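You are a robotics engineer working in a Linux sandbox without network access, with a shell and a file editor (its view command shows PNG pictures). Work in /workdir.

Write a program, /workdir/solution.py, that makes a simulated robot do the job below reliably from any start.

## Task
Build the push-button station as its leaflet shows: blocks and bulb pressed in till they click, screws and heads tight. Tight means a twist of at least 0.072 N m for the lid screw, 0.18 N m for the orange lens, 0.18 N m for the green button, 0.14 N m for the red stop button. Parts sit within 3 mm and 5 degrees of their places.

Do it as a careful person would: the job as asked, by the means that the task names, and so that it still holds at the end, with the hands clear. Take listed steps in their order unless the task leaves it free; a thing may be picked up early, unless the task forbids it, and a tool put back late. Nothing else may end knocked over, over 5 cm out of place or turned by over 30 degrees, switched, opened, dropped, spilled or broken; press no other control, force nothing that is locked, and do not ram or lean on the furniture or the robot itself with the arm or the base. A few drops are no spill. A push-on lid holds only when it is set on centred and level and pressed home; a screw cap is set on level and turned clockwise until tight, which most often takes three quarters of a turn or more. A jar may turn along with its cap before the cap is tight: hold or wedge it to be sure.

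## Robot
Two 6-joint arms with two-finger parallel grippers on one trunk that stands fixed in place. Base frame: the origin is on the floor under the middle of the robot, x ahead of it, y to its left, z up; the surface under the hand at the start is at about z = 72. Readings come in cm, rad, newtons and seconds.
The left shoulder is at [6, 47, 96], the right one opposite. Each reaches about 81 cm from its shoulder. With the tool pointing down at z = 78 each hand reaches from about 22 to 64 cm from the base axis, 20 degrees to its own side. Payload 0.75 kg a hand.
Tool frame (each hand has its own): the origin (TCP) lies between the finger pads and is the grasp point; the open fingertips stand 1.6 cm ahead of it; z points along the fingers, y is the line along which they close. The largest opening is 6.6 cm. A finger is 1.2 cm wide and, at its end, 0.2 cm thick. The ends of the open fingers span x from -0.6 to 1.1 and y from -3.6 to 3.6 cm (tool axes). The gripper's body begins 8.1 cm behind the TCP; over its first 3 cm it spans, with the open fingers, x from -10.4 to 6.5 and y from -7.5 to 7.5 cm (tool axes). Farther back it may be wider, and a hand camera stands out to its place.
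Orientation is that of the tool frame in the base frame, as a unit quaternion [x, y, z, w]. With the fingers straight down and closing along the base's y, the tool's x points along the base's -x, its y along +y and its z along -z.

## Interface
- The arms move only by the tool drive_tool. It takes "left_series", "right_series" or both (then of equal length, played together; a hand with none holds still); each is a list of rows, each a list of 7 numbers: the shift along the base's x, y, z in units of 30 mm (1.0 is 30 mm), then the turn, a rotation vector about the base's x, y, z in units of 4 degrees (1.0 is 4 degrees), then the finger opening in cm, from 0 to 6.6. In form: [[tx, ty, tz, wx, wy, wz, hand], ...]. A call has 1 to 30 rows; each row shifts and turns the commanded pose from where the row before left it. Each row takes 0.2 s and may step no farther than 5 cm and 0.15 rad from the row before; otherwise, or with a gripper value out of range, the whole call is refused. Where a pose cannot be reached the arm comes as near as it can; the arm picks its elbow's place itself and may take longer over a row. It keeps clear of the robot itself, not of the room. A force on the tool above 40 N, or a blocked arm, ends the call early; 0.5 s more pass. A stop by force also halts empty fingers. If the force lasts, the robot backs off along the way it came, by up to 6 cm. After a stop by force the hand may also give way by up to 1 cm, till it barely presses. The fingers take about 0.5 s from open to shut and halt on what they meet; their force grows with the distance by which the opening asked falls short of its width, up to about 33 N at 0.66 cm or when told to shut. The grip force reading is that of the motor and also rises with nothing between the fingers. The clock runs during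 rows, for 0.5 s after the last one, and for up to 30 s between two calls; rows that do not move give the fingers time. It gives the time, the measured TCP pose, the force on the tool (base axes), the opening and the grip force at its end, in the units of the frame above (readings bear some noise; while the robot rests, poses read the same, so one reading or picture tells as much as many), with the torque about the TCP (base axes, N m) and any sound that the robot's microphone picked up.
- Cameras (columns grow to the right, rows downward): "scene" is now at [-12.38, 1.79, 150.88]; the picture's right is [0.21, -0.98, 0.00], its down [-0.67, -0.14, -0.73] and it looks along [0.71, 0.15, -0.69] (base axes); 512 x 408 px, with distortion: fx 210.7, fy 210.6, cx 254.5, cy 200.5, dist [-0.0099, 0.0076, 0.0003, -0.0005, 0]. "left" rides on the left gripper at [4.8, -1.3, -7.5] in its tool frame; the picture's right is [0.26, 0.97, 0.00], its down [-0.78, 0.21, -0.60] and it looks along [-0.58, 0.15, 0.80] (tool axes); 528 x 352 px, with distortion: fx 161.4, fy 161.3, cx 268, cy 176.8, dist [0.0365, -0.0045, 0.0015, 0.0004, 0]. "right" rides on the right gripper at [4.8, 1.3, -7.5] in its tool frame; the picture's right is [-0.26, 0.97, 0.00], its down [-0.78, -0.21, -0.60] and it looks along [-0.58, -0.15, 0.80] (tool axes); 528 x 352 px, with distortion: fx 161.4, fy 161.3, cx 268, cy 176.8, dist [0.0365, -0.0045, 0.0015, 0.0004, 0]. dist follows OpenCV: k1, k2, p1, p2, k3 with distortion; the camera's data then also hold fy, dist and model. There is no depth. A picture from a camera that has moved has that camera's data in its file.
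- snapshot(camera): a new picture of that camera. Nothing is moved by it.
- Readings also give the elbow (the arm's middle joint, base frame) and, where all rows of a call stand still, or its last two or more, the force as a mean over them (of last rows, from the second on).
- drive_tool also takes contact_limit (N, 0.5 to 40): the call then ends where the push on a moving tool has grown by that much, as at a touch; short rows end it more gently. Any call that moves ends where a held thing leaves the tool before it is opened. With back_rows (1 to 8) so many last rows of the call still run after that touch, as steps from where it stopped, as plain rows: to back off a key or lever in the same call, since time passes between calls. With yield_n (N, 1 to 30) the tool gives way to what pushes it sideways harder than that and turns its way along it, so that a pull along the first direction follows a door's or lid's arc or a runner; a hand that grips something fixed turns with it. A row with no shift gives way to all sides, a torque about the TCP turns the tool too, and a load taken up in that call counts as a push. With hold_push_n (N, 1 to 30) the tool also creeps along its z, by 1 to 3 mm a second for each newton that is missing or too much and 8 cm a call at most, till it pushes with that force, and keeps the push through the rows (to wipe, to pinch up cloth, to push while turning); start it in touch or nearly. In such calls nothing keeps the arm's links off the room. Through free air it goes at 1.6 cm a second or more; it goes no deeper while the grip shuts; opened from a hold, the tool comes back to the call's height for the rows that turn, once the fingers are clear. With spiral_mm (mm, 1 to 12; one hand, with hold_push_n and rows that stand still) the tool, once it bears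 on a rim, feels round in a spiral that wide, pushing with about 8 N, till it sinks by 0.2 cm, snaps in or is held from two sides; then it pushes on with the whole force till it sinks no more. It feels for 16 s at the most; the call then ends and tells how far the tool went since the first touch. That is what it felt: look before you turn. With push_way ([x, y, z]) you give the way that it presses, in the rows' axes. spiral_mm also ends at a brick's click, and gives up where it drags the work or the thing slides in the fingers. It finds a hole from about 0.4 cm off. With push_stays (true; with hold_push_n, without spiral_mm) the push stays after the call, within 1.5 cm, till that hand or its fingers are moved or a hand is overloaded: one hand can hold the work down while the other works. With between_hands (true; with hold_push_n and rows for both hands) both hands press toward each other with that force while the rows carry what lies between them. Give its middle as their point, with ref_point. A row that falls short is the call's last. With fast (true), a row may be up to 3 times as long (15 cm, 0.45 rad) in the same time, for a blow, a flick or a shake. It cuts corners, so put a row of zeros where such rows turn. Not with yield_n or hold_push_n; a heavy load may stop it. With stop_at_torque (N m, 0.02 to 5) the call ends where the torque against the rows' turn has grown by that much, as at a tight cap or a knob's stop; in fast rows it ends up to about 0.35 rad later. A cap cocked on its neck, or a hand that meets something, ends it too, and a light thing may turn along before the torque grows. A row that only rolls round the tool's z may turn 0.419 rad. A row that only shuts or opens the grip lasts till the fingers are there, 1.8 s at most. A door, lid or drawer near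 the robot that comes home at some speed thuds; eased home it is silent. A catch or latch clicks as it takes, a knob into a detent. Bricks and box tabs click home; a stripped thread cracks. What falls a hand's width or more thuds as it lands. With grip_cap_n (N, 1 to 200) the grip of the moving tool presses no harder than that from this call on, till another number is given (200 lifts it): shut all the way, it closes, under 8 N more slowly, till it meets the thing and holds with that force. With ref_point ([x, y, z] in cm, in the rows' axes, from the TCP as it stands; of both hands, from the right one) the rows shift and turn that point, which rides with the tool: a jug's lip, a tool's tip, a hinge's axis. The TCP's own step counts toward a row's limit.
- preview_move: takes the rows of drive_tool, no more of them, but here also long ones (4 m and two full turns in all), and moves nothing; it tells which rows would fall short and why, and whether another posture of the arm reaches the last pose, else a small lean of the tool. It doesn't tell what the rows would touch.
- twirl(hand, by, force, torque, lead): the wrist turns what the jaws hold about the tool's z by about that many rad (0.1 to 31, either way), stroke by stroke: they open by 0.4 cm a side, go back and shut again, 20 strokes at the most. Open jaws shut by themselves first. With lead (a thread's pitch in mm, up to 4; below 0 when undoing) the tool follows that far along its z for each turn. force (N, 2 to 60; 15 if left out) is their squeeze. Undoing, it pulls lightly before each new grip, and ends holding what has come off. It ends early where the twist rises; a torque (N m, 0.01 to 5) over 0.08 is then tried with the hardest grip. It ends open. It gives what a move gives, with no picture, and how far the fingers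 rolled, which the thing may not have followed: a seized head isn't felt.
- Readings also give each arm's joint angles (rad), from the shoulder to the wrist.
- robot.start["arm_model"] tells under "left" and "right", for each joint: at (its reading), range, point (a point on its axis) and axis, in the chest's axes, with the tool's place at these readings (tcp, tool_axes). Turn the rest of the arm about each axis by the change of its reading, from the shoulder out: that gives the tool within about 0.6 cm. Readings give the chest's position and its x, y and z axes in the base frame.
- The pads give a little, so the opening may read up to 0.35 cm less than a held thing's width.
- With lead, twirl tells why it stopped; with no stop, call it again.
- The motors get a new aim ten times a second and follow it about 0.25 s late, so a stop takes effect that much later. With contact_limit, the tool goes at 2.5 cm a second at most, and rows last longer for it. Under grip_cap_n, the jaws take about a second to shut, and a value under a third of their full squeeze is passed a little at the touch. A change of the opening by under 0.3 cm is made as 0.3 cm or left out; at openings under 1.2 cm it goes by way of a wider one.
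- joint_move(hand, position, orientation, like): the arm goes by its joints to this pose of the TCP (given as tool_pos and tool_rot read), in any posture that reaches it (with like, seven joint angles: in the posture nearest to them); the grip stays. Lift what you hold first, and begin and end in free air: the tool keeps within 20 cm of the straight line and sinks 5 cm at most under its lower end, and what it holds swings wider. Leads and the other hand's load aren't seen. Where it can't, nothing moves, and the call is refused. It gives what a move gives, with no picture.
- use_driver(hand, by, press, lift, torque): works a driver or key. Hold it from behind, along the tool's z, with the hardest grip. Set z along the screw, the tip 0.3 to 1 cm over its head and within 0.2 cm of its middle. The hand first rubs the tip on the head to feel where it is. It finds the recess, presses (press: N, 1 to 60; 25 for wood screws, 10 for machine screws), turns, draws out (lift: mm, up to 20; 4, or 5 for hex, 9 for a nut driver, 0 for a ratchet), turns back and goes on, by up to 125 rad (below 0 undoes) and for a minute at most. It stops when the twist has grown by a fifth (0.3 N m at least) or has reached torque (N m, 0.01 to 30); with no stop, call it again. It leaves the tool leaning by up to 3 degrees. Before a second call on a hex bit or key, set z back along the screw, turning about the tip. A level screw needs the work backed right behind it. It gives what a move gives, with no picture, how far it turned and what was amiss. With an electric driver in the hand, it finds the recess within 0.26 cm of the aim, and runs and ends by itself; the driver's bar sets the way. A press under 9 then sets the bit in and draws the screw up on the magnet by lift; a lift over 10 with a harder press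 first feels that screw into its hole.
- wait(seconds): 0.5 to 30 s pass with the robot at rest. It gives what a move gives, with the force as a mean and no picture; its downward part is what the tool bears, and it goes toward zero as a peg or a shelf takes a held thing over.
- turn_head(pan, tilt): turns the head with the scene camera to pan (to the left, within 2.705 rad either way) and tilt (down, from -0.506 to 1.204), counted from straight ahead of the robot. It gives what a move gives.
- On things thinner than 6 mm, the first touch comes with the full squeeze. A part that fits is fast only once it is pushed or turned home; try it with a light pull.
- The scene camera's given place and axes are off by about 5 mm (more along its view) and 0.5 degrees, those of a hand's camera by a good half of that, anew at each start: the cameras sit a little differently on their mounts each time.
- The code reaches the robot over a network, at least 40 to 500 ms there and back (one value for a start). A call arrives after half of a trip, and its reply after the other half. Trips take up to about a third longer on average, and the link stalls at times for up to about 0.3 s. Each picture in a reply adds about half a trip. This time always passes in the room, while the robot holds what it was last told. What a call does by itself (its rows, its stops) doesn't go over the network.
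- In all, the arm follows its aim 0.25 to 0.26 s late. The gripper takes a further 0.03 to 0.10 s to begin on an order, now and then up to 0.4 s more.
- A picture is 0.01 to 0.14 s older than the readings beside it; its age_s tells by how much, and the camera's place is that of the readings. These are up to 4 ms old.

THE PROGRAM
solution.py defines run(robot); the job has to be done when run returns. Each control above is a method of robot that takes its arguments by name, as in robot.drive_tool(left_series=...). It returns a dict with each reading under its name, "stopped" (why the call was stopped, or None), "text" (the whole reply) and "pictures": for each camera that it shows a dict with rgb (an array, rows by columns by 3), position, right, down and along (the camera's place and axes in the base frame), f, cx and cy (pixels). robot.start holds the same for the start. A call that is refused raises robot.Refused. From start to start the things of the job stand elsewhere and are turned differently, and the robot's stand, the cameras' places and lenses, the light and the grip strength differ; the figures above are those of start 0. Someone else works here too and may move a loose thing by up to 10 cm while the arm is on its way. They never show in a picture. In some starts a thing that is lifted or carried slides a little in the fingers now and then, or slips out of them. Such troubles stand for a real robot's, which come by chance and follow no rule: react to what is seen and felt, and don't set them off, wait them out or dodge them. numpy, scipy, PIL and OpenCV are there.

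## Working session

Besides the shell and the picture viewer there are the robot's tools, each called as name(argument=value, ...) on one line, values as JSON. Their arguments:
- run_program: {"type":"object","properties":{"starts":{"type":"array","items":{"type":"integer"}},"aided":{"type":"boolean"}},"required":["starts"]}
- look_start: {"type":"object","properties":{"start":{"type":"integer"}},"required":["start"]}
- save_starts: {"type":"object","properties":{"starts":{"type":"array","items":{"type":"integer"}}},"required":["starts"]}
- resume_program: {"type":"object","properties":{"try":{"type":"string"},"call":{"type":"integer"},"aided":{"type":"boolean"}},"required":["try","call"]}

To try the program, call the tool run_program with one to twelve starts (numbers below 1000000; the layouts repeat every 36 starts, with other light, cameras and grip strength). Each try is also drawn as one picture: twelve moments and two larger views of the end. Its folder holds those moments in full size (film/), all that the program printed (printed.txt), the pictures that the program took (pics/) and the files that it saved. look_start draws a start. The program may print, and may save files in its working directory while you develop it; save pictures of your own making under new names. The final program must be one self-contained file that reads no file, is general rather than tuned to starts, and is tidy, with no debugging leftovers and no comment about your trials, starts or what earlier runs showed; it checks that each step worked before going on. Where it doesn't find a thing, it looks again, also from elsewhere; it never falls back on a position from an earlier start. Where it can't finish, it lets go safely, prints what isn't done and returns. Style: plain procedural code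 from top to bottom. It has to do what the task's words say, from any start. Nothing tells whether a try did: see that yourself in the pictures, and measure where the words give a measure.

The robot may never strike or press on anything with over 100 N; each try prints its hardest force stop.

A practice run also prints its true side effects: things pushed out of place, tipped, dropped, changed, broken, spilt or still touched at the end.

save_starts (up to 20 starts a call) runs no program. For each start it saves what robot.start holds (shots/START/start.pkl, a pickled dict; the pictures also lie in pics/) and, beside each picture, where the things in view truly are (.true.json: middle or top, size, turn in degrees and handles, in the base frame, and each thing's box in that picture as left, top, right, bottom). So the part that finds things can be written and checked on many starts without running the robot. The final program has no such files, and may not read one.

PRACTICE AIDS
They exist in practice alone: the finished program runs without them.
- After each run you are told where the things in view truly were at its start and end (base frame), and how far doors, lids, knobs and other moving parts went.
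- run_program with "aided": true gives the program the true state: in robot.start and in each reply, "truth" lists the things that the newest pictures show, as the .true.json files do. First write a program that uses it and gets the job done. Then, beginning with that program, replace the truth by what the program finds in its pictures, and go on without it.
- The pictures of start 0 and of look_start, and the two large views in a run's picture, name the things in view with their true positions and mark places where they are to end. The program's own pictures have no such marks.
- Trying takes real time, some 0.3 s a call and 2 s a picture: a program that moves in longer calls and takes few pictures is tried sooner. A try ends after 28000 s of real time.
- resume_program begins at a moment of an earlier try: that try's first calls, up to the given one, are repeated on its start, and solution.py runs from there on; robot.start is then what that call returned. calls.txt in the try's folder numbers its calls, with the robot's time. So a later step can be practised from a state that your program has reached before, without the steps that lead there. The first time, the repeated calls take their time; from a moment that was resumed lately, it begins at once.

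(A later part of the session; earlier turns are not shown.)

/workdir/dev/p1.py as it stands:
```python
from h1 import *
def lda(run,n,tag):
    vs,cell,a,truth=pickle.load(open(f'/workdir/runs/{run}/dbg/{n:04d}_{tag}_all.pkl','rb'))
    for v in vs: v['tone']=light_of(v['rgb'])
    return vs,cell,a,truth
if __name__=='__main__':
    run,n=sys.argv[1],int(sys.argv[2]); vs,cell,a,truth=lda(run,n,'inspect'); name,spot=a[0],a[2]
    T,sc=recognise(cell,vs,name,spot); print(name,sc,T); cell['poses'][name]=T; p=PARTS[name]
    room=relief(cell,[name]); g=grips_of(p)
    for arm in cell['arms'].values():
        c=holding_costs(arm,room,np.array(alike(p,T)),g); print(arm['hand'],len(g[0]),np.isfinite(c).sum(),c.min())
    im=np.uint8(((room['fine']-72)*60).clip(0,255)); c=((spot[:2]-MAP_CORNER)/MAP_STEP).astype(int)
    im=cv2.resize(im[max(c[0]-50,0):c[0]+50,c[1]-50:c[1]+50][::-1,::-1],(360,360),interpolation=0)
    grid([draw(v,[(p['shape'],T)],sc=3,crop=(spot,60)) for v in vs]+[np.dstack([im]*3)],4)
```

```bash
cd /workdir; cat src/70_planning.py src/80_handling.py
```

```text
# ---------------------------------------------------------------- planning grips and regrips

def grips_of(part):
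    """Every way to hold a part: the tool's poses in the part's frame, the widths gripped and the costs."""
    grips = []
    for middle, axis, width, cost in part["grips"]:
        points = np.array([finger_points(width + 0.15), finger_points(width + 0.8)])
        for turn, flip, bite in product(np.radians(range(0, 360, 10)), (1, -1), part["bites"]):
            along = rot(turn * axis) @ (unit(np.cross(Y, axis)) if abs(axis[2]) > 1e-6 else -Z)
            R = np.c_[np.cross(flip * axis, along), flip * axis, along]
            G = pose(R, middle - R @ (PAD_X, 0, FINGER_TIP - bite))
            placed = apply(G, points)
            shut, ajar = np.min([(placed @ planes[:, :3].T + planes[:, 3]).max(2) for _, planes in part["shape"]["solids"]], (0, 2))
            if shut >= 0:
                grips.append((G, width, cost + 1.5 * (part["bites"][0] - bite) + 2 * (ajar < part.get("margin", -1))))
    return [np.array(column) for column in zip(*grips)]


def rough_grips(part, T):
    """Grips from all round on a part that lies at T, each by the two spots that stand out farthest."""
    grips = []
    for axis in np.c_[circle(0, 0, 1, 36)[:18], np.zeros(18)] @ T[:3, :3]:
        spans = part["corners"] @ axis
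        a, b = (part["corners"][np.abs(spans - end) < 0.1].mean(0) for end in (spans.min(), spans.max()))
        skew = np.linalg.norm(np.cross(unit(a - b), axis))
        grips += [((a + b) / 2 + aside * np.cross(axis, T[2, :3]), axis, np.ptp(spans), 3 * skew + abs(aside))
                  for aside in (-0.35, 0, 0.35)]
    return grips_of({**part, "grips": grips, "bites": (0.5, 0.25, 0.6 - part["lying height"])})


def alike(part, T):
    """The poses in which a part looks as it does at T, as far as they matter for gripping it."""
    turns = part["turns"]
    if turns == ROUND and abs(T[2, 2]) < 0.75:
        T, turns = T @ pose(rot_z(atan2(T[2, 1], T[2, 0]))), 2
    return [T @ pose(rot_z(2 * pi * k / turns)) for k in range(turns)]


def posture_cost(q):
    """High where the arm is near its limits or nearly straight in the elbow or the wrist."""
    usable = ((q > JOINT_LOW + 0.1) & (q < JOINT_HIGH - (0.1, 0.01, 0.1, 0.1, 0.1, 0.1))).all(-1)
    usable &= (q[..., 2] > 0.5) & (np.abs(q[..., 3]) < 2) & (q[..., 4] > 0.22)
    return np.where(usable, 6 * (1.05 - q[..., 2]).clip(0) ** 2 + 3 * (0.75 - q[..., 4]).clip(0) ** 2
                    + 30 * (q[..., 1] - 1.18).clip(0) + 0.01 * q[..., 5] ** 2, np.inf)


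def holding_costs(arm, room, poses, grips):
    """For each pose of a part and each grip, how awkward it is to take the part or to let it go.

    Poses in which the step has already met a setback count as more awkward.
    """
    tools, widths, _ = grips
    heights = np.einsum("pi,gij->pgj", poses[:, 2, :3], tools[:, :3, :3])
    costs = np.full(heights.shape[:2], np.inf)
    for width in np.unique(widths):
        p, g = np.nonzero((heights[..., 2] < -0.45) & (np.abs(heights[..., 1]) < 0.6) & (widths == width))
        T = poses[p] @ tools[g]
        cost = posture_cost(readings_for(arm, T)) + 0.4 * np.arccos(-T[:, 2, 2].clip(-1, 1)) ** 2 + 2 * T[:, 2, 1] ** 2
        p, g, T, cost = (column[np.isfinite(cost)] for column in (p, g, T, cost))
        tight = clearance(room["fine"], T, np.vstack([finger_points(width + 0.1), finger_points(width + 0.6)]))
        spread = clearance(room["fine"], T, finger_points(width + 1.5))
        body, rail = (clearance(room["wide"], T, points) for points in (BODY_POINTS, RAIL_AND_CAMERAS))
        cost += 4 * (0.15 - tight).clip(0) + 0.3 * (spread < 0) + 0.7 * ((1 - body).clip(0, 1.5) ** 2 + (1.5 - rail).clip(0) ** 2)
        cost += sum(0.6 * (np.abs(T - shunned)[:, :3] < (0.3, 0.3, 0.3, 6)).all((1, 2)) for shunned in arm["shunned"])
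        costs[p, g] = np.where((tight > 0) & (rail > -0.3), cost, np.inf)
    return costs


def free_spots(cell, room, radius):
    """Bare spots of the bench on which a part can be put down: one handy for each arm and two between them."""
    heights = raised(room["fine"], moved(join(DRIVER_BAY, *cell["lanes"]), cell["poses"]["board"])["solids"])
    points = np.dstack([*(np.indices(MAP_SIZE) * MAP_STEP + MAP_CORNER[:, None, None]), heights])
    levels = [np.uint8((np.abs(heights - level) < 0.05) & on_bench(cell, points)) for level in (BOARD_TOP, TABLE)]
    space = sum(cv2.distanceTransform(bare, cv2.DIST_L2, 5) for bare in levels) * MAP_STEP - 1.5 * levels[1]
    space, points = space[::5, ::5], points[::5, ::5]
    left, right = (np.linalg.norm((points - shoulder(hand))[..., :2], axis=-1) for hand in SIDE)
    cramped = 4 * (radius + 3.5 - space).clip(0) + 1000 * (space < radius + 0.7)
    spots = []
    for cost in (np.abs(left - 44), np.abs(right - 44), 2 * np.maximum(left, right), 2 * np.maximum(left, right)):
        if cramped.min() < 1000:
            spots.append(points.reshape(-1, 3)[(cost + cramped + 0.05 * np.abs(points[..., 1])).argmin()])
            cramped = cramped + 1000 * (np.linalg.norm(points - spots[-1], axis=-1) < 5)
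    return spots


def resting_places(cell, room, part):
    """Poses in which a part can be put down, each with its cost."""
    return [(resting(part, R, spot, spot[2]), 1.5 + 0.3 * k) for spot in free_spots(cell, room, part["radius"])
            for k, up in enumerate(part["rests"][:part["steady"]]) for R in turned_up(part, [up])]


def rough_move(cell, room, name):
    """A move that only gets a part away from a corner or from the end of the arms' reach; None if there is none."""
    arms, T = list(cell["arms"].values()), alike(PARTS[name], cell["poses"][name])[0]
    grips = rough_grips(PARTS[name], T)
    costs = np.vstack([holding_costs(arm, room, T[None], grips) for arm in arms]) + grips[2]
    if not np.isfinite(costs.min()):
        return None
    hand, hold = np.unravel_index(costs.argmin(), costs.shape)
    return {"arm": arms[hand], "from": T, "to": None, "final": False, "grip": grips[0][hold], "width": grips[1][hold]}


def plan(cell, name, goals):
    """The first move of the easiest way to bring a part to one of the goal poses, with regrips where needed."""
    part, room = PARTS[name], relief(cell, [name])
    arms, grips = list(cell["arms"].values()), grips_of(part)
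    for stops in ([], resting_places(cell, room, part)):
        places = [(cell["poses"][name], np.inf)] + [(T, 0) for T in goals] + stops
        owner, poses = map(np.array, zip(*[(k, T) for k, (place, _) in enumerate(places) for T in alike(part, place)]))
        final = (owner > 0) & (owner <= len(goals))
        costs = np.array([holding_costs(arm, room, poses, grips) for arm in arms]) * (1 + final[:, None])
        costs += 6 * (name in SCREWS) * np.outer(final, np.arccos(-grips[0][:, 2, 2].clip(-1, 1)) ** 2)
        tolls, remaining = np.array([toll for _, toll in places])[owner], np.where(final, 0, np.inf)
        for _ in range(4):
            leaving = costs + remaining[:, None]
            taking = costs + leaving.min(1, keepdims=True) + grips[2]
            best = np.minimum.reduceat(taking.min((0, 2)), np.searchsorted(owner, range(len(places))))
            remaining = np.where(final, 0, best[owner] + tolls)
        if best[0] < 1.7:
            break
    if not np.isfinite(best[0]):
        return rough_move(cell, room, name)
    first = taking[:, owner == 0]
    hand, start, hold = np.unravel_index(first.argmin(), first.shape)
    end = leaving[hand, :, hold].argmin()
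    return {"arm": arms[hand], "from": poses[start], "to": poses[end], "final": final[end], "grip": grips[0][hold],
            "width": grips[1][hold]}


def costs_as_held(cell, arm, poses):
    """How awkward it is to bring the held part to each of some poses, as it now sits in the hand."""
    grips = [np.array([inverse(arm["in hand"])]), np.array([arm["gap"]]), None]
    return holding_costs(arm, relief(cell), np.array(poses), grips)[:, 0]
# ---------------------------------------------------------------- picking up and putting down

TIPS, PADS = np.array([PAD_X, 0, FINGER_TIP]), np.array([PAD_X, 0, 0.4])


def opening_for(cell, name, T, width):
    """An opening at which the fingers, at T, stand well clear both of a part and of its neighbours."""
    room, extra = relief(cell, [name])["fine"], 0.6
    while extra < 1.9 and clearance(room, T, finger_points(width + 1.5 * extra + 0.4)) > 0:
        extra += 0.2
    return width + extra


def grip(cell, arm):
    set_fingers(cell, arm, 0, 1)
    set_fingers(cell, arm, 0, 2)


def lift(cell, arm, height):
    shift_command(cell, arm, [k * Z for k in (0.5, *np.linspace(1.2, height, round(height)))])


def fit_in_hand(view, part, in_hand, others, pivot_sd):
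    """Fits a part that is pinched between the fingers: it can slide along the pads and pivot between them."""
    tool, pads, creep = view["tool"], shift(TIPS - 0.3 * Z), part["creep"]
    spread = np.r_[creep * np.array([1, 0.64, 1]), np.radians([2, pivot_sd, 2])]

    def prior(T):
        return difference(inverse(tool) @ T @ inverse(in_hand) @ pads, pads) / spread

    T, found, length = fit([view], part["shape"], tool @ in_hand, prior, (14,) * (creep > 0.2) + (8, 4, 2, 2), others)
    return inverse(tool) @ T, found * length / (length + 20)


def steely(view):
    """A view in which steel stands out, by its share of blue, and the lid's holes do not."""
    red, _, blue = view["rgb"].astype(np.float32).transpose(2, 0, 1)
    return {**view, "tone": cv2.GaussianBlur(np.dstack([(blue - 0.5 * red).clip(0) + 10] * 3), (0, 0), 0.5)}


def fit_screw_point(view, in_hand):
    """Fits the point of a held screw, which pivots easily about its head."""
    tool, head, fits = view["tool"], shift(3.8 * Z), []
    for angle in np.linspace(-0.3, 0.3, 11):
        start = nudge(in_hand @ head, np.r_[0, 0, 0, 0, angle, 0])

        def prior(T):
            return difference(inverse(tool) @ T @ head, start) / (0.01, 0.01, 0.01, 0.03, 0.06, 0.01)

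        T, found, length = fit([view], detail(SCREW, 0, 1.2), tool @ start @ inverse(head), prior, (3, 2, 2))
        fits.append((inverse(tool) @ T, found * min(length / 13, 1)))
    return best_fit(fits)


def look_at_hand(cell, arm, guesses=()):
    """Measures how the held part sits between the fingers: about as it was gripped, or as in one of the guesses.

    Returns the picture, with the part as a solid in it, and whether the part was made out.
    """
    view, part, others = photograph(cell, arm), PARTS[arm["holds"]], solids_about(cell)
    creeps = (0, 0.35, 0.7) if arm["holds"] == "screwdriver" else (0,)
    starts = [T @ shift(k * Z) for T in (arm["as gripped"], *guesses) for k in creeps]
    pivot_sd, pivots = (2, (0,)) if arm["holds"] in HEADS else (6, (-0.5, 0, 0.5))
    in_hand, found = best_fit([fit_in_hand(view, part, T, others, pivot_sd) for T in starts])
    if found < 0.7 and arm["holds"] not in SCREWS:
        slides = [pose(rot_y(angle), TIPS + (x, 0, z)) @ shift(-TIPS) @ arm["as gripped"]
                  for x, z, angle in product((-0.4, 0, 0.4), (-0.3, 0.15, 0.6), pivots)]
        slid = best_fit([fit_in_hand(view, part, T, others, pivot_sd) for T in slides])
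        if slid[1] > found + 0.1:
            in_hand, found = slid
            arm["as gripped"] = in_hand
    if arm["holds"] in SCREWS:
        pointed = fit_screw_point(steely(view), in_hand)
        in_hand, found = pointed if pointed[1] > 0.55 else (in_hand, found)
    elif arm["holds"] == "screwdriver":
        arm["as gripped"] = in_hand
    debug("hand", cell, view, part["shape"], view["tool"] @ in_hand, found, difference(in_hand @ inverse(arm["in hand"]) @ shift(TIPS), shift(TIPS)), arm["gap"])
    arm["in hand"] = in_hand
    view["solids"] = view["solids"] + moved(part["shape"], view["tool"] @ in_hand)["solids"]
    return view, found > 0.22 and arm["gap"] > 0.2


def pick(cell, name, move):
    """Takes a loose part from where it is seen at the last moment."""
    arm, part, width = move["arm"], PARTS[name], move["width"]
    T = move["from"] @ move["grip"]
    make_way(cell, arm)
    travel(cell, arm, shift(4.5 * unit(Z - T[:3, 2])) @ T, 6.6)
    view, prior = photograph(cell, arm), near_pose(move["from"], (0.3, 0.3, 0.05), (0.7, 0.7, 4))
    seen, found, _ = fit([view], part["shape"], move["from"], prior, (6, 3, 2), solids_about(cell, [name]))
    debug("hover", cell, view, part["shape"], seen, found, difference(seen, move["from"]))
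    if found < 0.22:
        raise Setback(f"the {name} is not where it was")
    if part["turns"] == ROUND:
        seen = seen @ pose(rot_z(-yaw_of(inverse(move["from"]) @ seen)))
    T = seen @ move["grip"]
    arm["opening"] = opening_for(cell, name, T, width)
    align(cell, arm, shift(0.6 * Z) @ T, TIPS, 0.1)
    lower(cell, arm, TIPS, apply(T, TIPS))
    grip(cell, arm)
    debug("grip", cell, arm["gap"], width, difference(tool_pose(arm), T))
    off = difference(inverse(T) @ tool_pose(arm), pose())
    arm["in hand"] = arm["as gripped"] = inverse(move["grip"] @ pose(rot_y(off[4]), off[:3] * (1, 0, 1)))
    arm["holds"] = name
    cell["poses"].pop(name)
    glide(cell, arm, shift(4 * Z) @ tool_pose(arm))
    if not (-0.35 - part["creep"] < arm["gap"] - width < 0.3 and look_at_hand(cell, arm)[1]):
        raise Setback(f"the {name} was not gripped")


def drag_free(cell, name):
    """Sets shut fingers on a part that they cannot get round, and drags it to where there is more room."""
    points, heights = apply(cell["poses"][name], PARTS[name]["shape"]["edges"][:, :3]), relief(cell, [name])["fine"]
    ways = np.c_[circle(0, 0, 1, 24), np.zeros(24)]
    climbs = sum((height_at(heights, points + k * ways[:, None]) - points[:, 2]).clip(0).mean(1) for k in range(1, 5))
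    way = ways[(climbs + 0.01 * ways[:, 0]).argmin()]
    middle = middle_of(cell, name)
    arm, top = nearest_arm(cell, middle), np.r_[middle[:2], points[:, 2].max()]
    T = pose(viewpoint(cell, arm, middle, 1)[:3, :3], top) @ shift(-TIPS)
    make_way(cell, arm)
    travel(cell, arm, shift(3 * Z) @ T, 0)
    align(cell, arm, shift(Z) @ T, TIPS, 0.15)
    lower(cell, arm, TIPS, middle - Z, give=0.3)
    debug("dragging", cell, way, apply(tool_pose(arm), TIPS) - top, arm["force"], T[:3, 2])
    shift_command(cell, arm, np.linspace(0, 3, 13)[1:, None] * way)
    debug("dragged", cell, apply(tool_pose(arm), TIPS) - top, arm["force"])
    lift(cell, arm, 4)


def let_go(cell, arm):
    relax(cell, arm)
    name, T = arm["holds"], tool_pose(arm)
    cell["poses"][name], arm["holds"] = T @ arm["in hand"], None
    set_fingers(cell, arm, opening_for(cell, name, T, arm["gap"] + 0.1), 3)
    lift(cell, arm, 4)


def choose_turn(cell, arm, goal):
    """Of the turns in which the held part looks the same, goes by the handiest for a goal. Returns whether any will do."""
    count = PARTS[arm["holds"]]["turns"]
    turns = [pose(rot_z(2 * pi * k / count)) for k in range(count)]
    costs = costs_as_held(cell, arm, [goal @ turn for turn in turns]) + 0.3 * (np.arange(count) > 0)
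    for key in ("in hand", "as gripped"):
        arm[key] = arm[key] @ inverse(turns[costs.argmin()])
    return np.isfinite(costs.min())


def carry(cell, arm, goal, height):
    """Brings the held part to a height above a goal, also if it slides on the way. Returns the picture from there."""
    for _ in range(4):
        if not choose_turn(cell, arm, shift(1.4 * Z) @ goal):
            break
        before = arm["in hand"]
        travel(cell, arm, shift(height * Z) @ goal @ inverse(before))
        view, held = look_at_hand(cell, arm)
        if held and np.linalg.norm(difference(arm["in hand"], before) * (1, 1, 1, 3, 3, 3)) < 0.5:
            return view
    raise Setback(f"the {arm['holds']} has slid in the fingers")


def put_down(cell, arm, goal):
    carry(cell, arm, goal, 3)
    middle, T = apply(arm["in hand"], PARTS[arm["holds"]]["middle"]), goal @ inverse(arm["in hand"])
    align(cell, arm, shift(0.5 * Z) @ T, middle, 0.5)
    lower(cell, arm, middle, apply(T, middle) - 0.1 * Z)
    let_go(cell, arm)


def lay_aside(cell, arm):
    """Puts the held part on a free spot in whatever way the grip allows, feeling for the board."""
    room, part = relief(cell), PARTS[arm["holds"]]
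    places, tolls = zip(*[(T, toll) for place, toll in resting_places(cell, room, part) for T in alike(part, place)])
    costs = costs_as_held(cell, arm, [shift(0.3 * Z) @ T for T in places]) + tolls
    if np.isfinite(costs.min()):
        T = places[costs.argmin()] @ inverse(arm["in hand"])
    else:
        spot = min(free_spots(cell, room, part["radius"]), key=lambda spot: np.linalg.norm(spot - shoulder(arm["hand"])))
        T = pointing(arm["hand"], spot, 10)
        T[2, 3] -= clearance(room["fine"], T, np.vstack([TIPS, apply(arm["in hand"], part["corners"])]))
    travel(cell, arm, shift(4 * Z) @ T)
    align(cell, arm, shift(2 * Z) @ T, TIPS, 0.5)
    lower(cell, arm, TIPS, apply(T, TIPS) - Z)
    let_go(cell, arm)
```

```bash
cd /workdir; cat src/85_fitting.py src/86_tightening.py src/87_station.py src/90_run.py
```

```text
# ---------------------------------------------------------------- fitting parts
# A "place" is a part's pose in the frame of the case.

def spiral(step, count):
    """Offsets that cover a disc evenly, from its middle outward."""
    return [step * k ** 0.5 * np.array([cos(2.4 * k), sin(2.4 * k)]) for k in (0, *range(count - 1))]


def station_in(cell, view):
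    """Where the case, with all that is fitted to it, appears in a view, and the share of its edges found."""
    T, others = cell["poses"]["case"], solids_about(cell, ["case", *cell["fitted"]])
    result = fit([view], station_shape(cell), T, near_pose(T, (0.4, 0.4, 0.1), (0.5, 0.5, 2)), (8, 4, 2, 2), others)
    if result[1] < 0.6:
        starts = [T @ standing(x, y, 0, yaw) for x, y, yaw in product((-0.6, 0.6), (-0.6, 0.6), (-0.1, 0, 0.1))]
        result = best_fit([result] + [fit([view], station_shape(cell), start, near_pose(start, (0.5, 0.5, 0.1), (0.5, 0.5, 3)),
                                          (10, 5, 3, 2), others) for start in starts])
    debug("station", cell, view, station_shape(cell), result[0], result[1], difference(result[0], T))
    return result[:2]


def sight_station(cell, view):
    seen, found = station_in(cell, view)
    if found < 0.35:
        cell["lost"] = True
        raise Setback("the case is not where it was")
    move_station(cell, seen)
    return seen


def held_pose(arm):
    return tool_pose(arm) @ arm["in hand"]


def feel_round(cell, arm):
    """Lets the held part seek its hole under a light push."""
    drive_loosely(cell, arm, np.zeros(3), 3, hold_push_n=3, spiral_mm=3, push_way=[0, 0, -1])


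def correct_depth(arm, excess):
    """A part that touches too high up is farther from the camera than it looked."""
    eye = inverse(tool_pose(arm)) @ camera_at(arm["hand"], arm["errors"], arm["q"])
    along = unit(arm["in hand"][:3, 3] - eye[:3, 3])
    arm["as gripped"] = shift(0.8 * np.clip(excess, -0.15, 0.3) * along) @ arm["in hand"]


def settle(cell, arm, place):
    """Lowers a part that has passed the rim. Returns whether it is seen to be in."""
    goal, proud = cell["poses"]["case"] @ place, PARTS[arm["holds"]]["proud"]
    lower(cell, arm, arm["in hand"][:3, 3], goal[:3, 3] + 0.5 * proud * Z, give=0.4, gently=arm["holds"] in PLATES)
    felt = difference(held_pose(arm), goal) * np.eye(6)[2]
    view, seen = look_at_hand(cell, arm)
    off = difference(held_pose(arm), sight_station(cell, view) @ place) if seen else felt
    if off[2] < -0.3:
        off = felt
    debug("settled", cell, arm["holds"], off, arm["force"])
    return off[2] < max(proud + 0.25, PARTS[arm["holds"]]["entry"] - 0.4) and hypot(*off[:2]) < 0.5 and hypot(*off[3:5]) < 0.25


def sink_screw(cell, arm, place):
    """Lowers a screw into the lid as far as it goes. Returns whether it is well in."""
    goal = apply(cell["poses"]["case"] @ place, 0.3 * Z)
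    height = lower(cell, arm, arm["in hand"][:3, 3], goal, give=0.4, gently=True) + 0.3
    debug("sunk", cell, height, held_pose(arm)[:3, 3] - goal, arm["force"])
    if height > SHANK - 1:
        correct_depth(arm, height - SHANK)
    return height < 2


def set_in(cell, arm, place):
    """Brings the held part over its place and feels its way past the rim."""
    name, clicks = arm["holds"], cell["clicks"]
    entry, proud = PARTS[name]["entry"], PARTS[name]["proud"]
    pivots = name in SCREWS + PLATES
    for count, offset in enumerate(spiral(0.04, 10 if pivots else 5)):
        goal = sight_station(cell, carry(cell, arm, cell["poses"]["case"] @ place, entry + 3)) @ place
        align(cell, arm, shift((entry + 0.5) * Z) @ goal @ inverse(arm["in hand"]), arm["in hand"][:3, 3], 0.3)
        goal = sight_station(cell, look_at_hand(cell, arm)[0]) @ place
        foot = arm["in hand"][:3, 3]
        align(cell, arm, shift((*offset, entry + 0.2)) @ goal @ inverse(arm["in hand"]), foot, 0.05)
        debug("aligned", cell, name, count, difference(held_pose(arm), goal))
        lower(cell, arm, foot, goal[:3, 3] + max(0.5 * proud, entry - 0.4) * Z, give=0.3, gently=pivots)
        sunk = entry - difference(held_pose(arm), goal)[2]
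        debug("lower", cell, sunk, difference(held_pose(arm), goal), arm["force"])
        if sunk < 0.19:
            correct_depth(arm, -sunk)
            if (count or name == "bulb") and not pivots:
                feel_round(cell, arm)
                sunk = entry - difference(held_pose(arm), goal)[2]
                debug("felt", cell, difference(held_pose(arm), goal), arm["force"])
        if (sunk >= 0.19 and (sink_screw if name in SCREWS else settle)(cell, arm, place)) or cell["clicks"] > clicks:
            return
        lift(cell, arm, entry + 2.5)
    raise Setback(f"the {name} did not go in")


def press_home(cell, arm, name, clicks):
    """Presses harder and harder till more clicks than these have been heard. Notes a part that has clicked in."""
    aim = arm["aim"]
    for force in range(8, 44, 4):
        if cell["clicks"] == clicks and np.linalg.norm(arm["force"]) < 32:
            send(cell, arm, [aim + bearing(arm, -force * Z)] * 2)
            debug("press", cell, force, apply(tool_pose(arm), TIPS), arm["force"])
    send(cell, arm, [aim])
    if cell["clicks"] > clicks:
        cell["clicked"].append(name)


def press_with_tips(cell, name):
    """Presses a part that is too stiff for a grip home with the fingertips, astride its top."""
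    crown, point = PARTS[name]["place"] + (PARTS[name]["corners"].max(0) - 0.55) * Z, TIPS + 0.45 * Z
    arm, clicks = nearest_arm(cell, middle_of(cell, name)), cell["clicks"]
    make_way(cell, arm)
    for _ in range(3):
        spot = apply(cell["poses"]["case"], crown)
        hold = pose(viewpoint(cell, arm, spot, 0, roll=90)[:3, :3]) @ shift(-point)
        travel(cell, arm, shift(spot + 3.5 * Z) @ hold, 3)
        spot = apply(sight_station(cell, photograph(cell, arm)), crown)
        set_fingers(cell, arm, 0.75, 4)
        align(cell, arm, shift(spot + 1.1 * Z) @ hold, point, 0.06)
        lower(cell, arm, point, spot - 0.5 * Z)
        debug("tips", cell, apply(tool_pose(arm), point) - spot, hold[:3, 2], arm["gap"], arm["force"])
        press_home(cell, arm, name, clicks)
        relax(cell, arm)
        lift(cell, arm, 4)
        if name in cell["clicked"]:
            return
    raise Setback(f"the {name} did not click")


def fit_near_place(cell, views, name, place):
    """The pose, at or about its place in the station, that best fits a part; and the share of its edges found."""
    shape, others, T = PARTS[name]["shape"], solids_about(cell, [name]), cell["poses"]["case"] @ place
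    starts = [(start, 0.3, 4) for start in (T, shift(0.3 * Z) @ T, shift(0.6 * Z) @ T, cell["poses"].get(name, T))]
    if name in PLATES:
        starts += [(T @ standing(0, 0, 0.05, yaw), 0.05, (1.5, 1.5, 4)) for yaw in np.radians(range(0, 360, 10))]
    if name in SCREWS:
        views = views + [steely(view) for view in views]
        starts += [(shift(aside) @ T, 0.2, 3) for aside in product((-0.8, -0.4, 0, 0.4, 0.8), (-0.8, -0.4, 0, 0.4, 0.8), [0.7])]
    fits = [fit(views, shape, start, near_pose(start, *spread), (reach, 3, 2, 2), others)
            for start, *spread in starts for reach in (3, 6)]
    usual = np.median([length for _, _, length in fits])
    return best_fit([(T, found * min(length / (usual + 1), 1) ** 0.5) for T, found, length in fits])


def measure_fit(cell, arm, name, place):
    """How far a part sits from its place, as seen from three sides; None if it is not seen there."""
    spot = apply(cell["poses"]["case"] @ place, PARTS[name]["corners"].max(0) * Z)
    views = look_from(cell, arm, close_poses(cell, arm, spot, [name]))
    sightings = [station_in(cell, view) for view in views]
    move_station(cell, best_fit(sightings)[0])
    case = cell["poses"]["case"]
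    for view, (seen, _) in zip(views, sightings):
        view["camera"] = case @ inverse(seen) @ view["camera"]
    T, found = fit_near_place(cell, views, name, place)
    debug("check", cell, views[0], PARTS[name]["shape"], T, name, found, difference(inverse(case) @ T, place), dump=views)
    cell["poses"][name] = T
    return difference(inverse(case) @ T, place) if found > (0.3 if name in SNAPS + SCREWS else 0.45) else None


def close_enough(name, off, proud):
    """Whether a part that is off by so much sits well. A plate whose corner rides on a rib would turn with its head."""
    part = PARTS[name]
    top, corner = (off[:3] + np.cross(off[3:], point) for point in (part["corners"].max(0) * Z, (-2.3, 1.53, 0)))
    return (hypot(*top[:2]) < 0.3 and -0.17 < off[2] < proud + 0.15 and hypot(*off[3:5]) < 0.02 + 0.2 / part["radius"]
            and (part["turns"] == ROUND or abs(off[5]) < radians(4)) and (name not in PLATES or corner[2] < 0.17))


def sits_well(cell, arm, name, place, proud):
    """Whether a part is seen in its place, standing at most so much proud. In doubt the other hand looks too."""
    offs = (measure_fit(cell, viewer, name, place) for viewer in (arm, other_arm(cell, arm)))
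    return any(off is not None and close_enough(name, off, proud) for off in offs)


def fetch(cell, name, goals):
    """Gets a located part into a hand in a grip that suits one of the goals. Returns the arm and that goal."""
    for _ in range(6):
        move = plan(cell, name, goals)
        if move is None:
            drag_free(cell, name)
        else:
            debug("PLAN", cell, name, move["arm"]["hand"], move["final"], move["width"], (move["from"] @ move["grip"])[:3, 2], "rough" if move["to"] is None else (move["to"] @ move["grip"])[:3, 2])
            pick(cell, name, move)
            if move["final"]:
                return move["arm"], move["to"]
            if move["to"] is None:
                lay_aside(cell, move["arm"])
            else:
                put_down(cell, move["arm"], move["to"])
        locate(cell, name)
    raise Setback(f"no good grip on the {name} was found")


def install(cell, name):
    """Brings a part to its place in the station, and checks that it sits there. What has clicked in is not pulled out again."""
    locate(cell, name)
    part, case = PARTS[name], cell["poses"]["case"]
    place = shift(part["place"])
    if name not in cell["clicked"] or np.linalg.norm(middle_of(cell, name) - apply(case @ place, part["middle"])) > 1:
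        above = shift((1.4 if name in SCREWS else 0.5 * part["proud"]) * Z)
        arm, goal = fetch(cell, name, [case @ place @ above])
        place, clicks = inverse(case) @ goal @ inverse(above), cell["clicks"]
        set_in(cell, arm, place)
        if name in SNAPS:
            press_home(cell, arm, name, clicks)
        let_go(cell, arm)
        if not sits_well(cell, arm, name, place, part["proud"]):
            raise Setback(f"the {name} does not sit in its place")
        if name in SNAPS and name not in cell["clicked"]:
            press_with_tips(cell, name)
    cell["fitted"][name] = place
    for inside in SNAPS if name == "lid" else []:
        cell["fitted"].pop(inside, None), cell["poses"].pop(inside, None)
        cell["done"].append(inside)


def secure(cell, name):
    """Fits a part unless it is seen to sit in its place already."""
    place = cell["fitted"].get(name)
    if place is None or not sits_well(cell, cell["arms"]["right"], name, place, PARTS[name]["proud"]):
        cell["fitted"].pop(name, None)
        install(cell, name)


def put_aside(cell, name):
    """Takes a located part to a free spot of the bench, upright if it can stand."""
    goals = [T for T, _ in resting_places(cell, relief(cell, [name]), PARTS[name])]
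    put_down(cell, *fetch(cell, name, [T for T in goals if T[2, 2] > 0.9] or goals))
# ---------------------------------------------------------------- turning with the fingers

def upright_tool(arm, case, name, height, roll, point):
    """The pose of an upright tool, rolled by an angle, that has one of its points at a height over a part's place."""
    spot = apply(case, PARTS[name]["place"] + height * Z)
    return pointing(arm["hand"], spot, 0) @ pose(rot_z(roll)) @ shift(-point)


def turn_wrist(cell, arm, steps, torque, point=np.zeros(3)):
    """Turns the tool clockwise about one of its points. Returns after how many rad the twist rose to a torque, if at all."""
    command, start = forward(arm["hand"], arm["aim"]), arm["q"][5]
    aims = [joints_for(arm["hand"], command @ pose(rot_z(angle), point) @ shift(-point)) for angle in np.cumsum(steps)]
    stop = drive(cell, arm, aims, stop_at_torque=torque)
    return abs(arm["q"][5] - start) if stop and "torque" in stop else np.inf


def twist_head(cell, arm, name, steps, offset, torque):
    """Grips a head from above, its axis offset from the wrist's along the pads, and turns it. Returns as turn_wrist."""
    _, height, width = THREADS[name]
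    hold = name, height + FINGER_TIP, -sum(steps) / 2, offset * X
    travel(cell, arm, shift(3 * Z) @ upright_tool(arm, cell["poses"]["case"], *hold), width + 1.2)
    T = upright_tool(arm, sight_station(cell, photograph(cell, arm)), *hold)
    align(cell, arm, shift(0.4 * Z) @ T, TIPS, 0.07)
    lower(cell, arm, TIPS, apply(T, TIPS), give=0.3)
    grip(cell, arm)
    debug("gripped", cell, apply(inverse(T) @ tool_pose(arm), TIPS) - TIPS, arm["force"], arm["gap"])
    turned = turn_wrist(cell, arm, steps, torque) if abs(arm["gap"] - width) < 0.3 else np.inf
    debug("turned", cell, name, torque, turned, arm["moment"][2], arm["force"], arm["gap"], spy=arm)
    relax(cell, arm)
    set_fingers(cell, arm, width + 1.2, 3)
    lift(cell, arm, 3.2)
    return turned


def run_down(cell, name):
    """Turns a screw in with the fingers, till it is seen to be down or they can do no more."""
    arm = cell["arms"]["right"]
    make_way(cell, arm)
    for strokes in (5, 3):
        for _ in range(strokes):
            twist_head(cell, arm, name, [0.2] * 28, 0.1, 0.2)
        off = measure_fit(cell, arm, name, cell["fitted"][name])
        if off is not None and off[2] < 0.15:
            return


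def tighten(cell, name):
    """Runs a head down and then twists it well past what is asked, till a new grip meets that twist at once."""
    arm, needed = cell["arms"]["right"], HEADS[name][0]
    make_way(cell, arm)
    for _ in range(12):
        if twist_head(cell, arm, name, [0.2] * 28, 0.1, 0.8 * needed) < np.inf:
            if any(twist_head(cell, arm, name, [0.1] * 16, 0.25, 1.25 * needed) < 0.8 for _ in range(2)):
                break
    else:
        raise Setback(f"the {name} did not get tight")
    if not sits_well(cell, arm, name, cell["fitted"][name], 0.1):
        raise Setback(f"the {name} is not screwed right down")


def take_off(cell, name):
    """Unscrews a head and puts it aside."""
    arm = cell["arms"]["right"]
    make_way(cell, arm)
    for _ in range(4):
        twist_head(cell, arm, name, [-0.2] * 28, 0.1, 1)
    del cell["fitted"][name]
    locate(cell, name)
    put_aside(cell, name)


def mount_head(cell, name, plate):
    """Screws a head on over its plate. If the plate has turned aside by then, the head comes off again."""
    if name not in cell["fitted"]:
        secure(cell, plate)
    secure(cell, name)
    tighten(cell, name)
    off = measure_fit(cell, cell["arms"]["right"], plate, cell["fitted"][plate])
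    if off is not None and abs(off[5]) > radians(8):
        take_off(cell, name)
        raise Setback(f"the {plate} has turned under the {name}")
# ---------------------------------------------------------------- moving the station

HAUL_LEAD = np.array([2.5, 2.5, 0, 0, 0, 0.2])


def lane(start, end, margin):
    """The room that the case sweeps as it slides between two poses."""
    corners = filler((-5.5 - margin, 5.5 + margin), (-11.5 - margin, 11.5 + margin), (-1, 3))["solids"][0][0]
    return hull(np.vstack([apply(start, corners), apply(end, corners)]))


def within(shape, points):
    return any(((points @ planes[:, :3].T + planes[:, 3]).max(1) < 0).any() for _, planes in shape["solids"])


def in_the_way(cell):
    swept = moved(join(*cell["lanes"]), cell["poses"]["board"])
    return [name for name, T in cell["poses"].items() if name in KIT and name not in cell["fitted"]
            and screw_hole(cell, name, T[:3, 3]) is None and within(swept, apply(T, PARTS[name]["corners"]))]


def plan_route(cell):
    """The case's poses on the board on its way round the screws' holder, to where the right hand can stand upright over it."""
    board = cell["poses"]["board"]
    stops = [shift((-8.3, y, 0)) for y in range(-1, -25, -1)]
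    near = [T for T in stops if np.linalg.norm((apply(board @ T, SCREW_SPAN * Y) - shoulder("right"))[:2]) < 53]
    return {"home": inverse(board) @ cell["poses"]["case"], "corner": stops[0], "berth": (near or stops[-1:])[0]}


def clear_route(cell):
    """Puts aside the parts that lie on the case's way."""
    search(cell, survey(cell))
    route = cell["route"] = plan_route(cell)
    cell["lanes"] = [lane(route["corner"], route[end], 2) for end in ("home", "berth")]
    debug("berth", cell, route["berth"][:3, 3], in_the_way(cell))
    for name in in_the_way(cell):
        locate(cell, name)
        if name in in_the_way(cell):
            put_aside(cell, name)
    cell["lanes"] = []


def haul(cell, arm, goal):
    """Slides what the hand grips in short stretches, first into line with its goal, and keeps it from straying."""
    start, command, lead = tool_pose(arm), np.zeros(6), np.zeros(6)
    way = difference(goal, start) * (HAUL_LEAD > 0)
    axis = max(np.c_[cell["poses"]["board"][:3, :2].T, np.zeros((2, 3))], key=lambda axis: abs(axis @ way))
    for left in [*np.linspace(axis @ way, 0, int(abs(axis @ way) / 1.5) + 2)[1:], 0, 0, 0]:
        wanted = way - left * axis
        before, command = command, wanted + lead
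        follow(cell, arm, [readings_for(arm, nudge(start, step)) for step in np.linspace(before, command, 5)[1:]], push=4 * Z)
        miss = difference(nudge(start, wanted), tool_pose(arm))
        lead = np.clip(lead + 0.7 * miss, -HAUL_LEAD, HAUL_LEAD)
        debug("slide", cell, left, miss, lead, arm["force"], tool_pose(arm)[2, 3] - goal[2, 3])
        if left == 0 and hypot(*miss[:2]) < 0.5:
            return


def slide_case(cell, stop):
    """Takes the case by one end and slides it to a stop of its route."""
    start, goal, grips = cell["poses"]["case"], cell["poses"]["board"] @ cell["route"][stop], grips_of(STATION)
    way = difference(goal, start)
    if hypot(*way[:2]) < 1.5 and abs(way[5]) < radians(6):
        return
    path = np.array([nudge(start, share * way) for share in np.linspace(0, 1, 5)])
    room = relief(cell, ["case", *cell["fitted"]])
    outward = np.where(grips[0][:, 1, 3] * grips[0][:, 1, 2] < -1, grips[2], np.inf)
    costs = np.array([holding_costs(arm, room, path, grips).mean(0) + outward for arm in cell["arms"].values()])
    if not np.isfinite(costs.min()):
        raise Setback("the case is out of reach")
    hand, best = np.unravel_index(costs.argmin(), costs.shape)
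    arm, hold = list(cell["arms"].values())[hand], grips[0][best]
    make_way(cell, arm)
    travel(cell, arm, start @ hold @ shift(-7 * Z), 6.6)
    start = sight_station(cell, photograph(cell, arm))
    T = start @ hold
    align(cell, arm, T @ shift(-5 * Z), TIPS, 0.1, -T[:3, 2])
    lower(cell, arm, TIPS, apply(T, TIPS), -T[:3, 2], 0.8)
    grip(cell, arm)
    debug("casegrip", cell, arm["hand"], costs.min(), arm["gap"], T[:3, 2], difference(tool_pose(arm), T))
    if abs(arm["gap"] - 5.8) > 0.35 or tool_pose(arm)[2, 3] > T[2, 3] + 0.7:
        raise Setback("the case was not gripped")
    hold = inverse(start) @ tool_pose(arm)
    haul(cell, arm, goal @ hold)
    relax(cell, arm)
    T = tool_pose(arm)
    move_station(cell, T @ inverse(hold))
    set_fingers(cell, arm, 6.6, 3)
    shift_command(cell, arm, [-k * T[:3, 2] for k in range(1, 8)])
    view, board = photograph(cell, arm), cell["poses"]["board"]
    starts, others = [shift(k * unit(way[:3])) @ board for k in (0, 0.5, 1)], solids_about(cell, ["board"])
    fits = [fit([view], BOARD, T, lying_near(T, 0.5, 1), (6, 3, 2), others) for T in starts]
    cell["poses"]["board"] = levelled(best_fit(fits)[0], BOARD_TOP)
    off = difference(sight_station(cell, view), goal)
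    debug("slid", cell, off, difference(cell["poses"]["board"], board))
    if hypot(*off[:2]) > 1.8 or abs(off[5]) > radians(8):
        raise Setback("the case did not slide to its place")
# ---------------------------------------------------------------- the job

def list_steps():
    """The steps of the job in the leaflet's order, each as its wording, its action and the action's arguments."""
    steps = [(f"fit the {name}", install, name) for name in SNAPS + ["lid"]]
    steps += [("clear the case's way", clear_route), ("pull the case near", slide_case, "corner"),
              ("slide the case to the right", slide_case, "berth")]
    steps += [(f"set the {screw} in", install, screw) for screw in SCREWS]
    steps += [(f"turn the {screw} in", run_down, screw) for screw in SCREWS]
    steps += [("tighten the screws", drive_screws), ("put the screwdriver back", put_driver_back)]
    steps += [(f"fit the {plate}", install, plate) for plate in PLATES]
    steps += [(f"screw the {head} on tight", mount_head, head, plate) for head, plate in zip(HEADS, PLATES)]
    return steps + [("slide the case to the middle", slide_case, "corner"), ("push the case back", slide_case, "home")]


def free_hands(cell):
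    """Lays aside what the hands hold and lifts them clear. What a hand has lost is first looked for beneath it."""
    for arm in sorted(cell["arms"].values(), key=lambda arm: bool(arm["holds"])):
        name = arm["holds"]
        if name and arm["gap"] > 0.2:
            drive_loosely(cell, arm, 0.8 * Z, 6)
            make_way(cell, arm)
            look_at_hand(cell, arm)
            (lay_driver_down if name == "screwdriver" and "driver's rest" in cell else lay_aside)(cell, arm)
            continue
        if name:
            spot, arm["holds"] = apply(held_pose(arm), PARTS[name]["middle"]), None
            cell["leads"][name] = [np.r_[spot[:2], height_at(relief(cell)["fine"], spot) + PARTS[name]["lying height"]]]
        if tool_pose(arm)[2, 3] < BOARD_TOP + 15:
            set_fingers(cell, arm, max(arm["opening"], arm["gap"] + 1), 3)
            drive_loosely(cell, arm, 0.8 * Z, 8)


def attempt(cell, action, *arguments, tries=6):
    """Does something, beginning it anew after a setback. Returns whether it worked."""
    for count in range(tries):
        for arm in cell["arms"].values():
            arm["shunned"] = [*arm["shunned"], tool_pose(arm)] if count else []
        try:
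            if count:
                free_hands(cell)
            if count > 1 or cell["lost"]:
                search(cell, survey(cell))
                cell["lost"] = False
            action(cell, *arguments)
            return True
        except (Setback, cell["robot"].Refused) as trouble:
            print(f"Setback: {trouble}")
            debug("SETBACK", cell, trouble)
    return False


def stand_clear(cell):
    free_hands(cell)
    for arm in cell["arms"].values():
        park(cell, arm)


def new_cell(robot):
    cell = {"robot": robot, "arms": {hand: new_arm(hand) for hand in SIDE}, "poses": {}, "fitted": {}, "done": [],
            "leads": {}, "clicks": 0, "clicked": [], "lanes": [], "lost": True}
    take_readings(cell, robot.start)
    return cell


def run(robot):
    cell, steps = new_cell(robot), list_steps()
    while steps and attempt(cell, *steps[0][1:]):
        steps.pop(0)
    if len(steps) > 2 and "route" in cell and attempt(cell, free_hands):
        if all(attempt(cell, *step[1:]) for step in steps[-2:]):
            del steps[-2:]
    attempt(cell, stand_clear)
    for step in steps:
        print(f"Not done: {step[0]}")
```

```bash
cd /workdir; cat solution.py; echo ------; cat runs/058_start78/trace.txt | cut -c1-260 | tail -20; echo -----; cat runs/059_start78/trace.txt | cut -c1-260 | tail -20; echo; sed -n '1630,1645p' runs/050_start78/calls.txt | cut -c1-250
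```

```text
import sys; sys.path.insert(0,'/workdir/dev')
from devrun import *
import devrun,base
def run(robot):
    cell=pickle.load(open('/workdir/runs/050_start78/dbg/1629_check_all.pkl','rb'))[1]; r=cell['robot']=Spy(robot,1638); take_readings(cell,robot.start)
    arm=cell['arms']['right']; name='red stop button'; cell['fitted'][name]=shift(PARTS[name]['place'])
    def show(tag):
        r.snapshot(camera='right'); t={t['name']:t for t in r.last['truth']}
        print(tag,round(r.clock),[(t[n]['centre'],t[n]['yaw']) for n in ('red legend plate',name) if n in t],apply(tool_pose(arm),TIPS),arm['force'])
    show('start'); arm['aim']=arm['q']+sag('right',arm['q']); arm['opening']=4.96
    if robot.start['clock']<2897: set_fingers(cell,arm,4.96,3); show('opened')
    if robot.start['clock']<2898.5: lift(cell,arm,3.2); show('lifted')
    for roll in (2,1,0,-1,-2,-2.8):
        hold=name,1.85+FINGER_TIP,roll,0.1*X
        travel(cell,arm,shift(3*Z)@upright_tool(arm,cell['poses']['case'],*hold)); show(roll)
------
-----

1630 2878.1 s drive_tool
1631 2878.2 s snapshot
1632 2880.5 s drive_tool
1633 2881.4 s drive_tool
1634 2882.2 s drive_tool
1635 2883.7 s drive_tool
1636 2884.9 s drive_tool
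1637 2894.9 s drive_tool
1638 2895.0 s snapshot
1639 2896.1 s drive_tool
1640 2897.5 s drive_tool
1641 2899.0 s drive_tool
1642 2905.6 s drive_tool
1643 2908.7 s drive_tool
1644 2908.8 s snapshot
1645 2911.2 s drive_tool
```

```bash
cd /workdir; cat dev/t.sh dev/w.sh dev/s.sh dev/plates.py; grep -n "gripped\|turned\|CHECKPOINT" runs/057_start86/trace.txt | tail -32 | cut -c1-220
```

```text
#!/bin/bash
# t.sh run [pattern] [width]
grep -E "${2:-.}" /workdir/runs/$1/trace.txt | grep -vE "None \[.stops so far[^,]*, the hardest at [0-9]+ N.\]$" | sed -E "s/; the commanded pose is now the measured one//g; s/stopped in row [0-9]+ \((left|right) hand\)://g; s/ +/ /g; s/\[ /[/g; s/ \]/]/g; s/([ [-])0\./\1./g; s/, ' it sank.*//; s/NOTE drive_tool (None )?//" | cut -c1-${3:-170}
#!/bin/bash
# w.sh run lo hi [exclude] [width]
echo "== $1"; /workdir/dev/t.sh $1 . ${5:-130} | awk -F'[[ ]' -v a=$2 -v b=$3 '$2>=a && $2<=b' | grep -vE "\] (${4:-station|hover|aligned|gripped})" | sed -E 's/ [0-9]+s\]/]/'
#!/bin/bash
for d in /workdir/runs/$1_*; do r=$(basename $d); echo "== $r: $(/workdir/dev/t.sh $r "INJECTED|SETBACK|FAILED" 100 | grep -v "injected drop" | sed -E 's/ [0-9]+s\]/]/; s/SETBACK the //' | paste -sd';' | cut -c1-900)"; done
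from p1 import *
import re
cnt=0
for run in sorted(sum([glob.glob(f'/workdir/runs/{p}_*') for p in sys.argv[1:]],[])):
    if not os.path.exists(run+'/trace.txt'): continue
    turned=False
    for l in open(run+'/trace.txt'):
        if 'CHECKPOINT' in l: turned=False
        if '] turned' in l: turned=True
        m=re.match(r'\[(\d+) .*\] check (green button|orange lens|red stop button)',l)
        if m and turned:
            f=f'{run}/dbg/{int(m[1]):04d}_check_all.pkl'
            if not os.path.exists(f): continue
            truth=pickle.load(open(f,'rb'))[3]; pl=dict(zip(HEADS,PLATES))[m[2]]
            if not truth: continue
            t,h,l=truth[pl.replace(' ',' legend ')],truth[m[2]],truth['station lid']; cnt+=1
            off=rot_z(-radians(l['yaw']+90))@(np.array(t['centre'])-h['centre'])+(0.67,0,0)
            if hypot(*off[:2])>0.14 or abs(t['yaw']-l['yaw'])>2 or t['tilt']>0: print(run[-11:],m[1],pl,off[:2],t['yaw']-l['yaw'],t['tilt'])
print(cnt)
430:[1482 2760s] CHECKPOINT fit the white plate cpu 91 real 2842
455:[1567 2906s] CHECKPOINT fit the red plate cpu 97 real 2968
480:[1654 3058s] CHECKPOINT screw the green button on tight cpu 103 real 3111
504:[1717 3178s] gripped [-0.01   0.036  0.049] [0.34 0.57 3.18] 2.86
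505:[1719 3186s] turned green button 0.144 inf 0.06 [-1.1  0.3  0.1] 2.86 [(80.6, 234.0)]
507:[1731 3212s] gripped [ 0.028  0.032 -0.006] [-0.23  0.48  3.37] 2.91
508:[1733 3222s] turned green button 0.144 inf 0.1 [-1.8  0.2  0.7] 2.91 [(80.4, -86.0)]
510:[1746 3249s] gripped [ 0.039 -0.011  0.103] [-0.34  0.26  3.61] 2.88
512:[1748 3253s] turned green button 0.144 1.726 -0.16 [0.2 0.2 0.9] 2.86 [(80.4, 185.0)]
514:[1760 3272s] gripped [-0.003  0.001  0.059] [ 0.92 -0.08  5.52] 2.91
516:[1762 3274s] turned green button 0.225 0.308 -0.25 [-0.9  0.3 -2.9] 2.86 [(80.4, 179.0)]
525:[1783 3314s] CHECKPOINT screw the orange lens on tight cpu 111 real 3426
551:[1949 3627s] gripped [ 0.074 -0.018 -0.018] [-0.47  0.53  3.85] 2.86
552:[1951 3637s] turned orange lens 0.144 inf 0.05 [-0.7  2.   3.3] 2.83 [(81.0, -36.0)]
554:[1965 3666s] gripped [-0.026  0.007 -0.021] [0.18 0.29 4.46] 2.86
555:[1967 3673s] turned orange lens 0.144 inf 0.08 [-1.1 -1.9  7. ] 2.86 [(80.9, 1.0)]
557:[1980 3700s] gripped [-0.086  0.013  0.031] [0.42 0.27 7.03] 2.88
559:[1982 3703s] turned orange lens 0.144 1.478 -0.08 [-2.  -2.1 -1.1] 2.83 [(80.8, -69.0)]
561:[1994 3721s] gripped [ 0.065 -0.022  0.051] [-0.34  0.48  2.09] 2.83
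563:[1996 3723s] turned orange lens 0.225 0.216 -0.38 [ 0.3  0.2 -0.2] 2.83 [(80.8, -81.0)]
572:[2017 3762s] CHECKPOINT screw the red stop button on tight cpu 123 real 3870
596:[2080 3879s] gripped [-0.016  0.036  0.087] [0.47 0.62 8.57] 3.64
597:[2082 3890s] turned red stop button 0.112 inf 0.1 [-0.1  1.6 -0.2] 3.64 [(81.1, 33.0)]
599:[2095 3917s] gripped [-0.065 -0.009  0.04 ] [ 0.52 -0.99  7.83] 3.61
600:[2097 3924s] turned red stop button 0.112 inf 0.06 [-1.8 -2.   5.9] 3.61 [(81.0, 73.0)]
602:[2111 3954s] gripped [ 0.067 -0.002  0.103] [ 0.8  -0.92  6.84] 3.64
604:[2113 3956s] turned red stop button 0.112 1.202 -0.2 [ 0.9 -0.5  0.2] 3.64 [(81.0, 5.0)]
606:[2126 3978s] gripped [-0.043 -0.038  0.006] [-0.97  0.11  7.65] 3.64
608:[2128 3979s] turned red stop button 0.175 0.061 -0.26 [-0.4 -0.4  1.9] 3.64 [(81.0, 2.0)]
617:[2149 4020s] CHECKPOINT slide the case to the middle cpu 132 real 4175
627:[2180 4074s] CHECKPOINT push the case back cpu 132 real 4254
640:[2217 4137s] CHECKPOINT end cpu 133 real 4375
```

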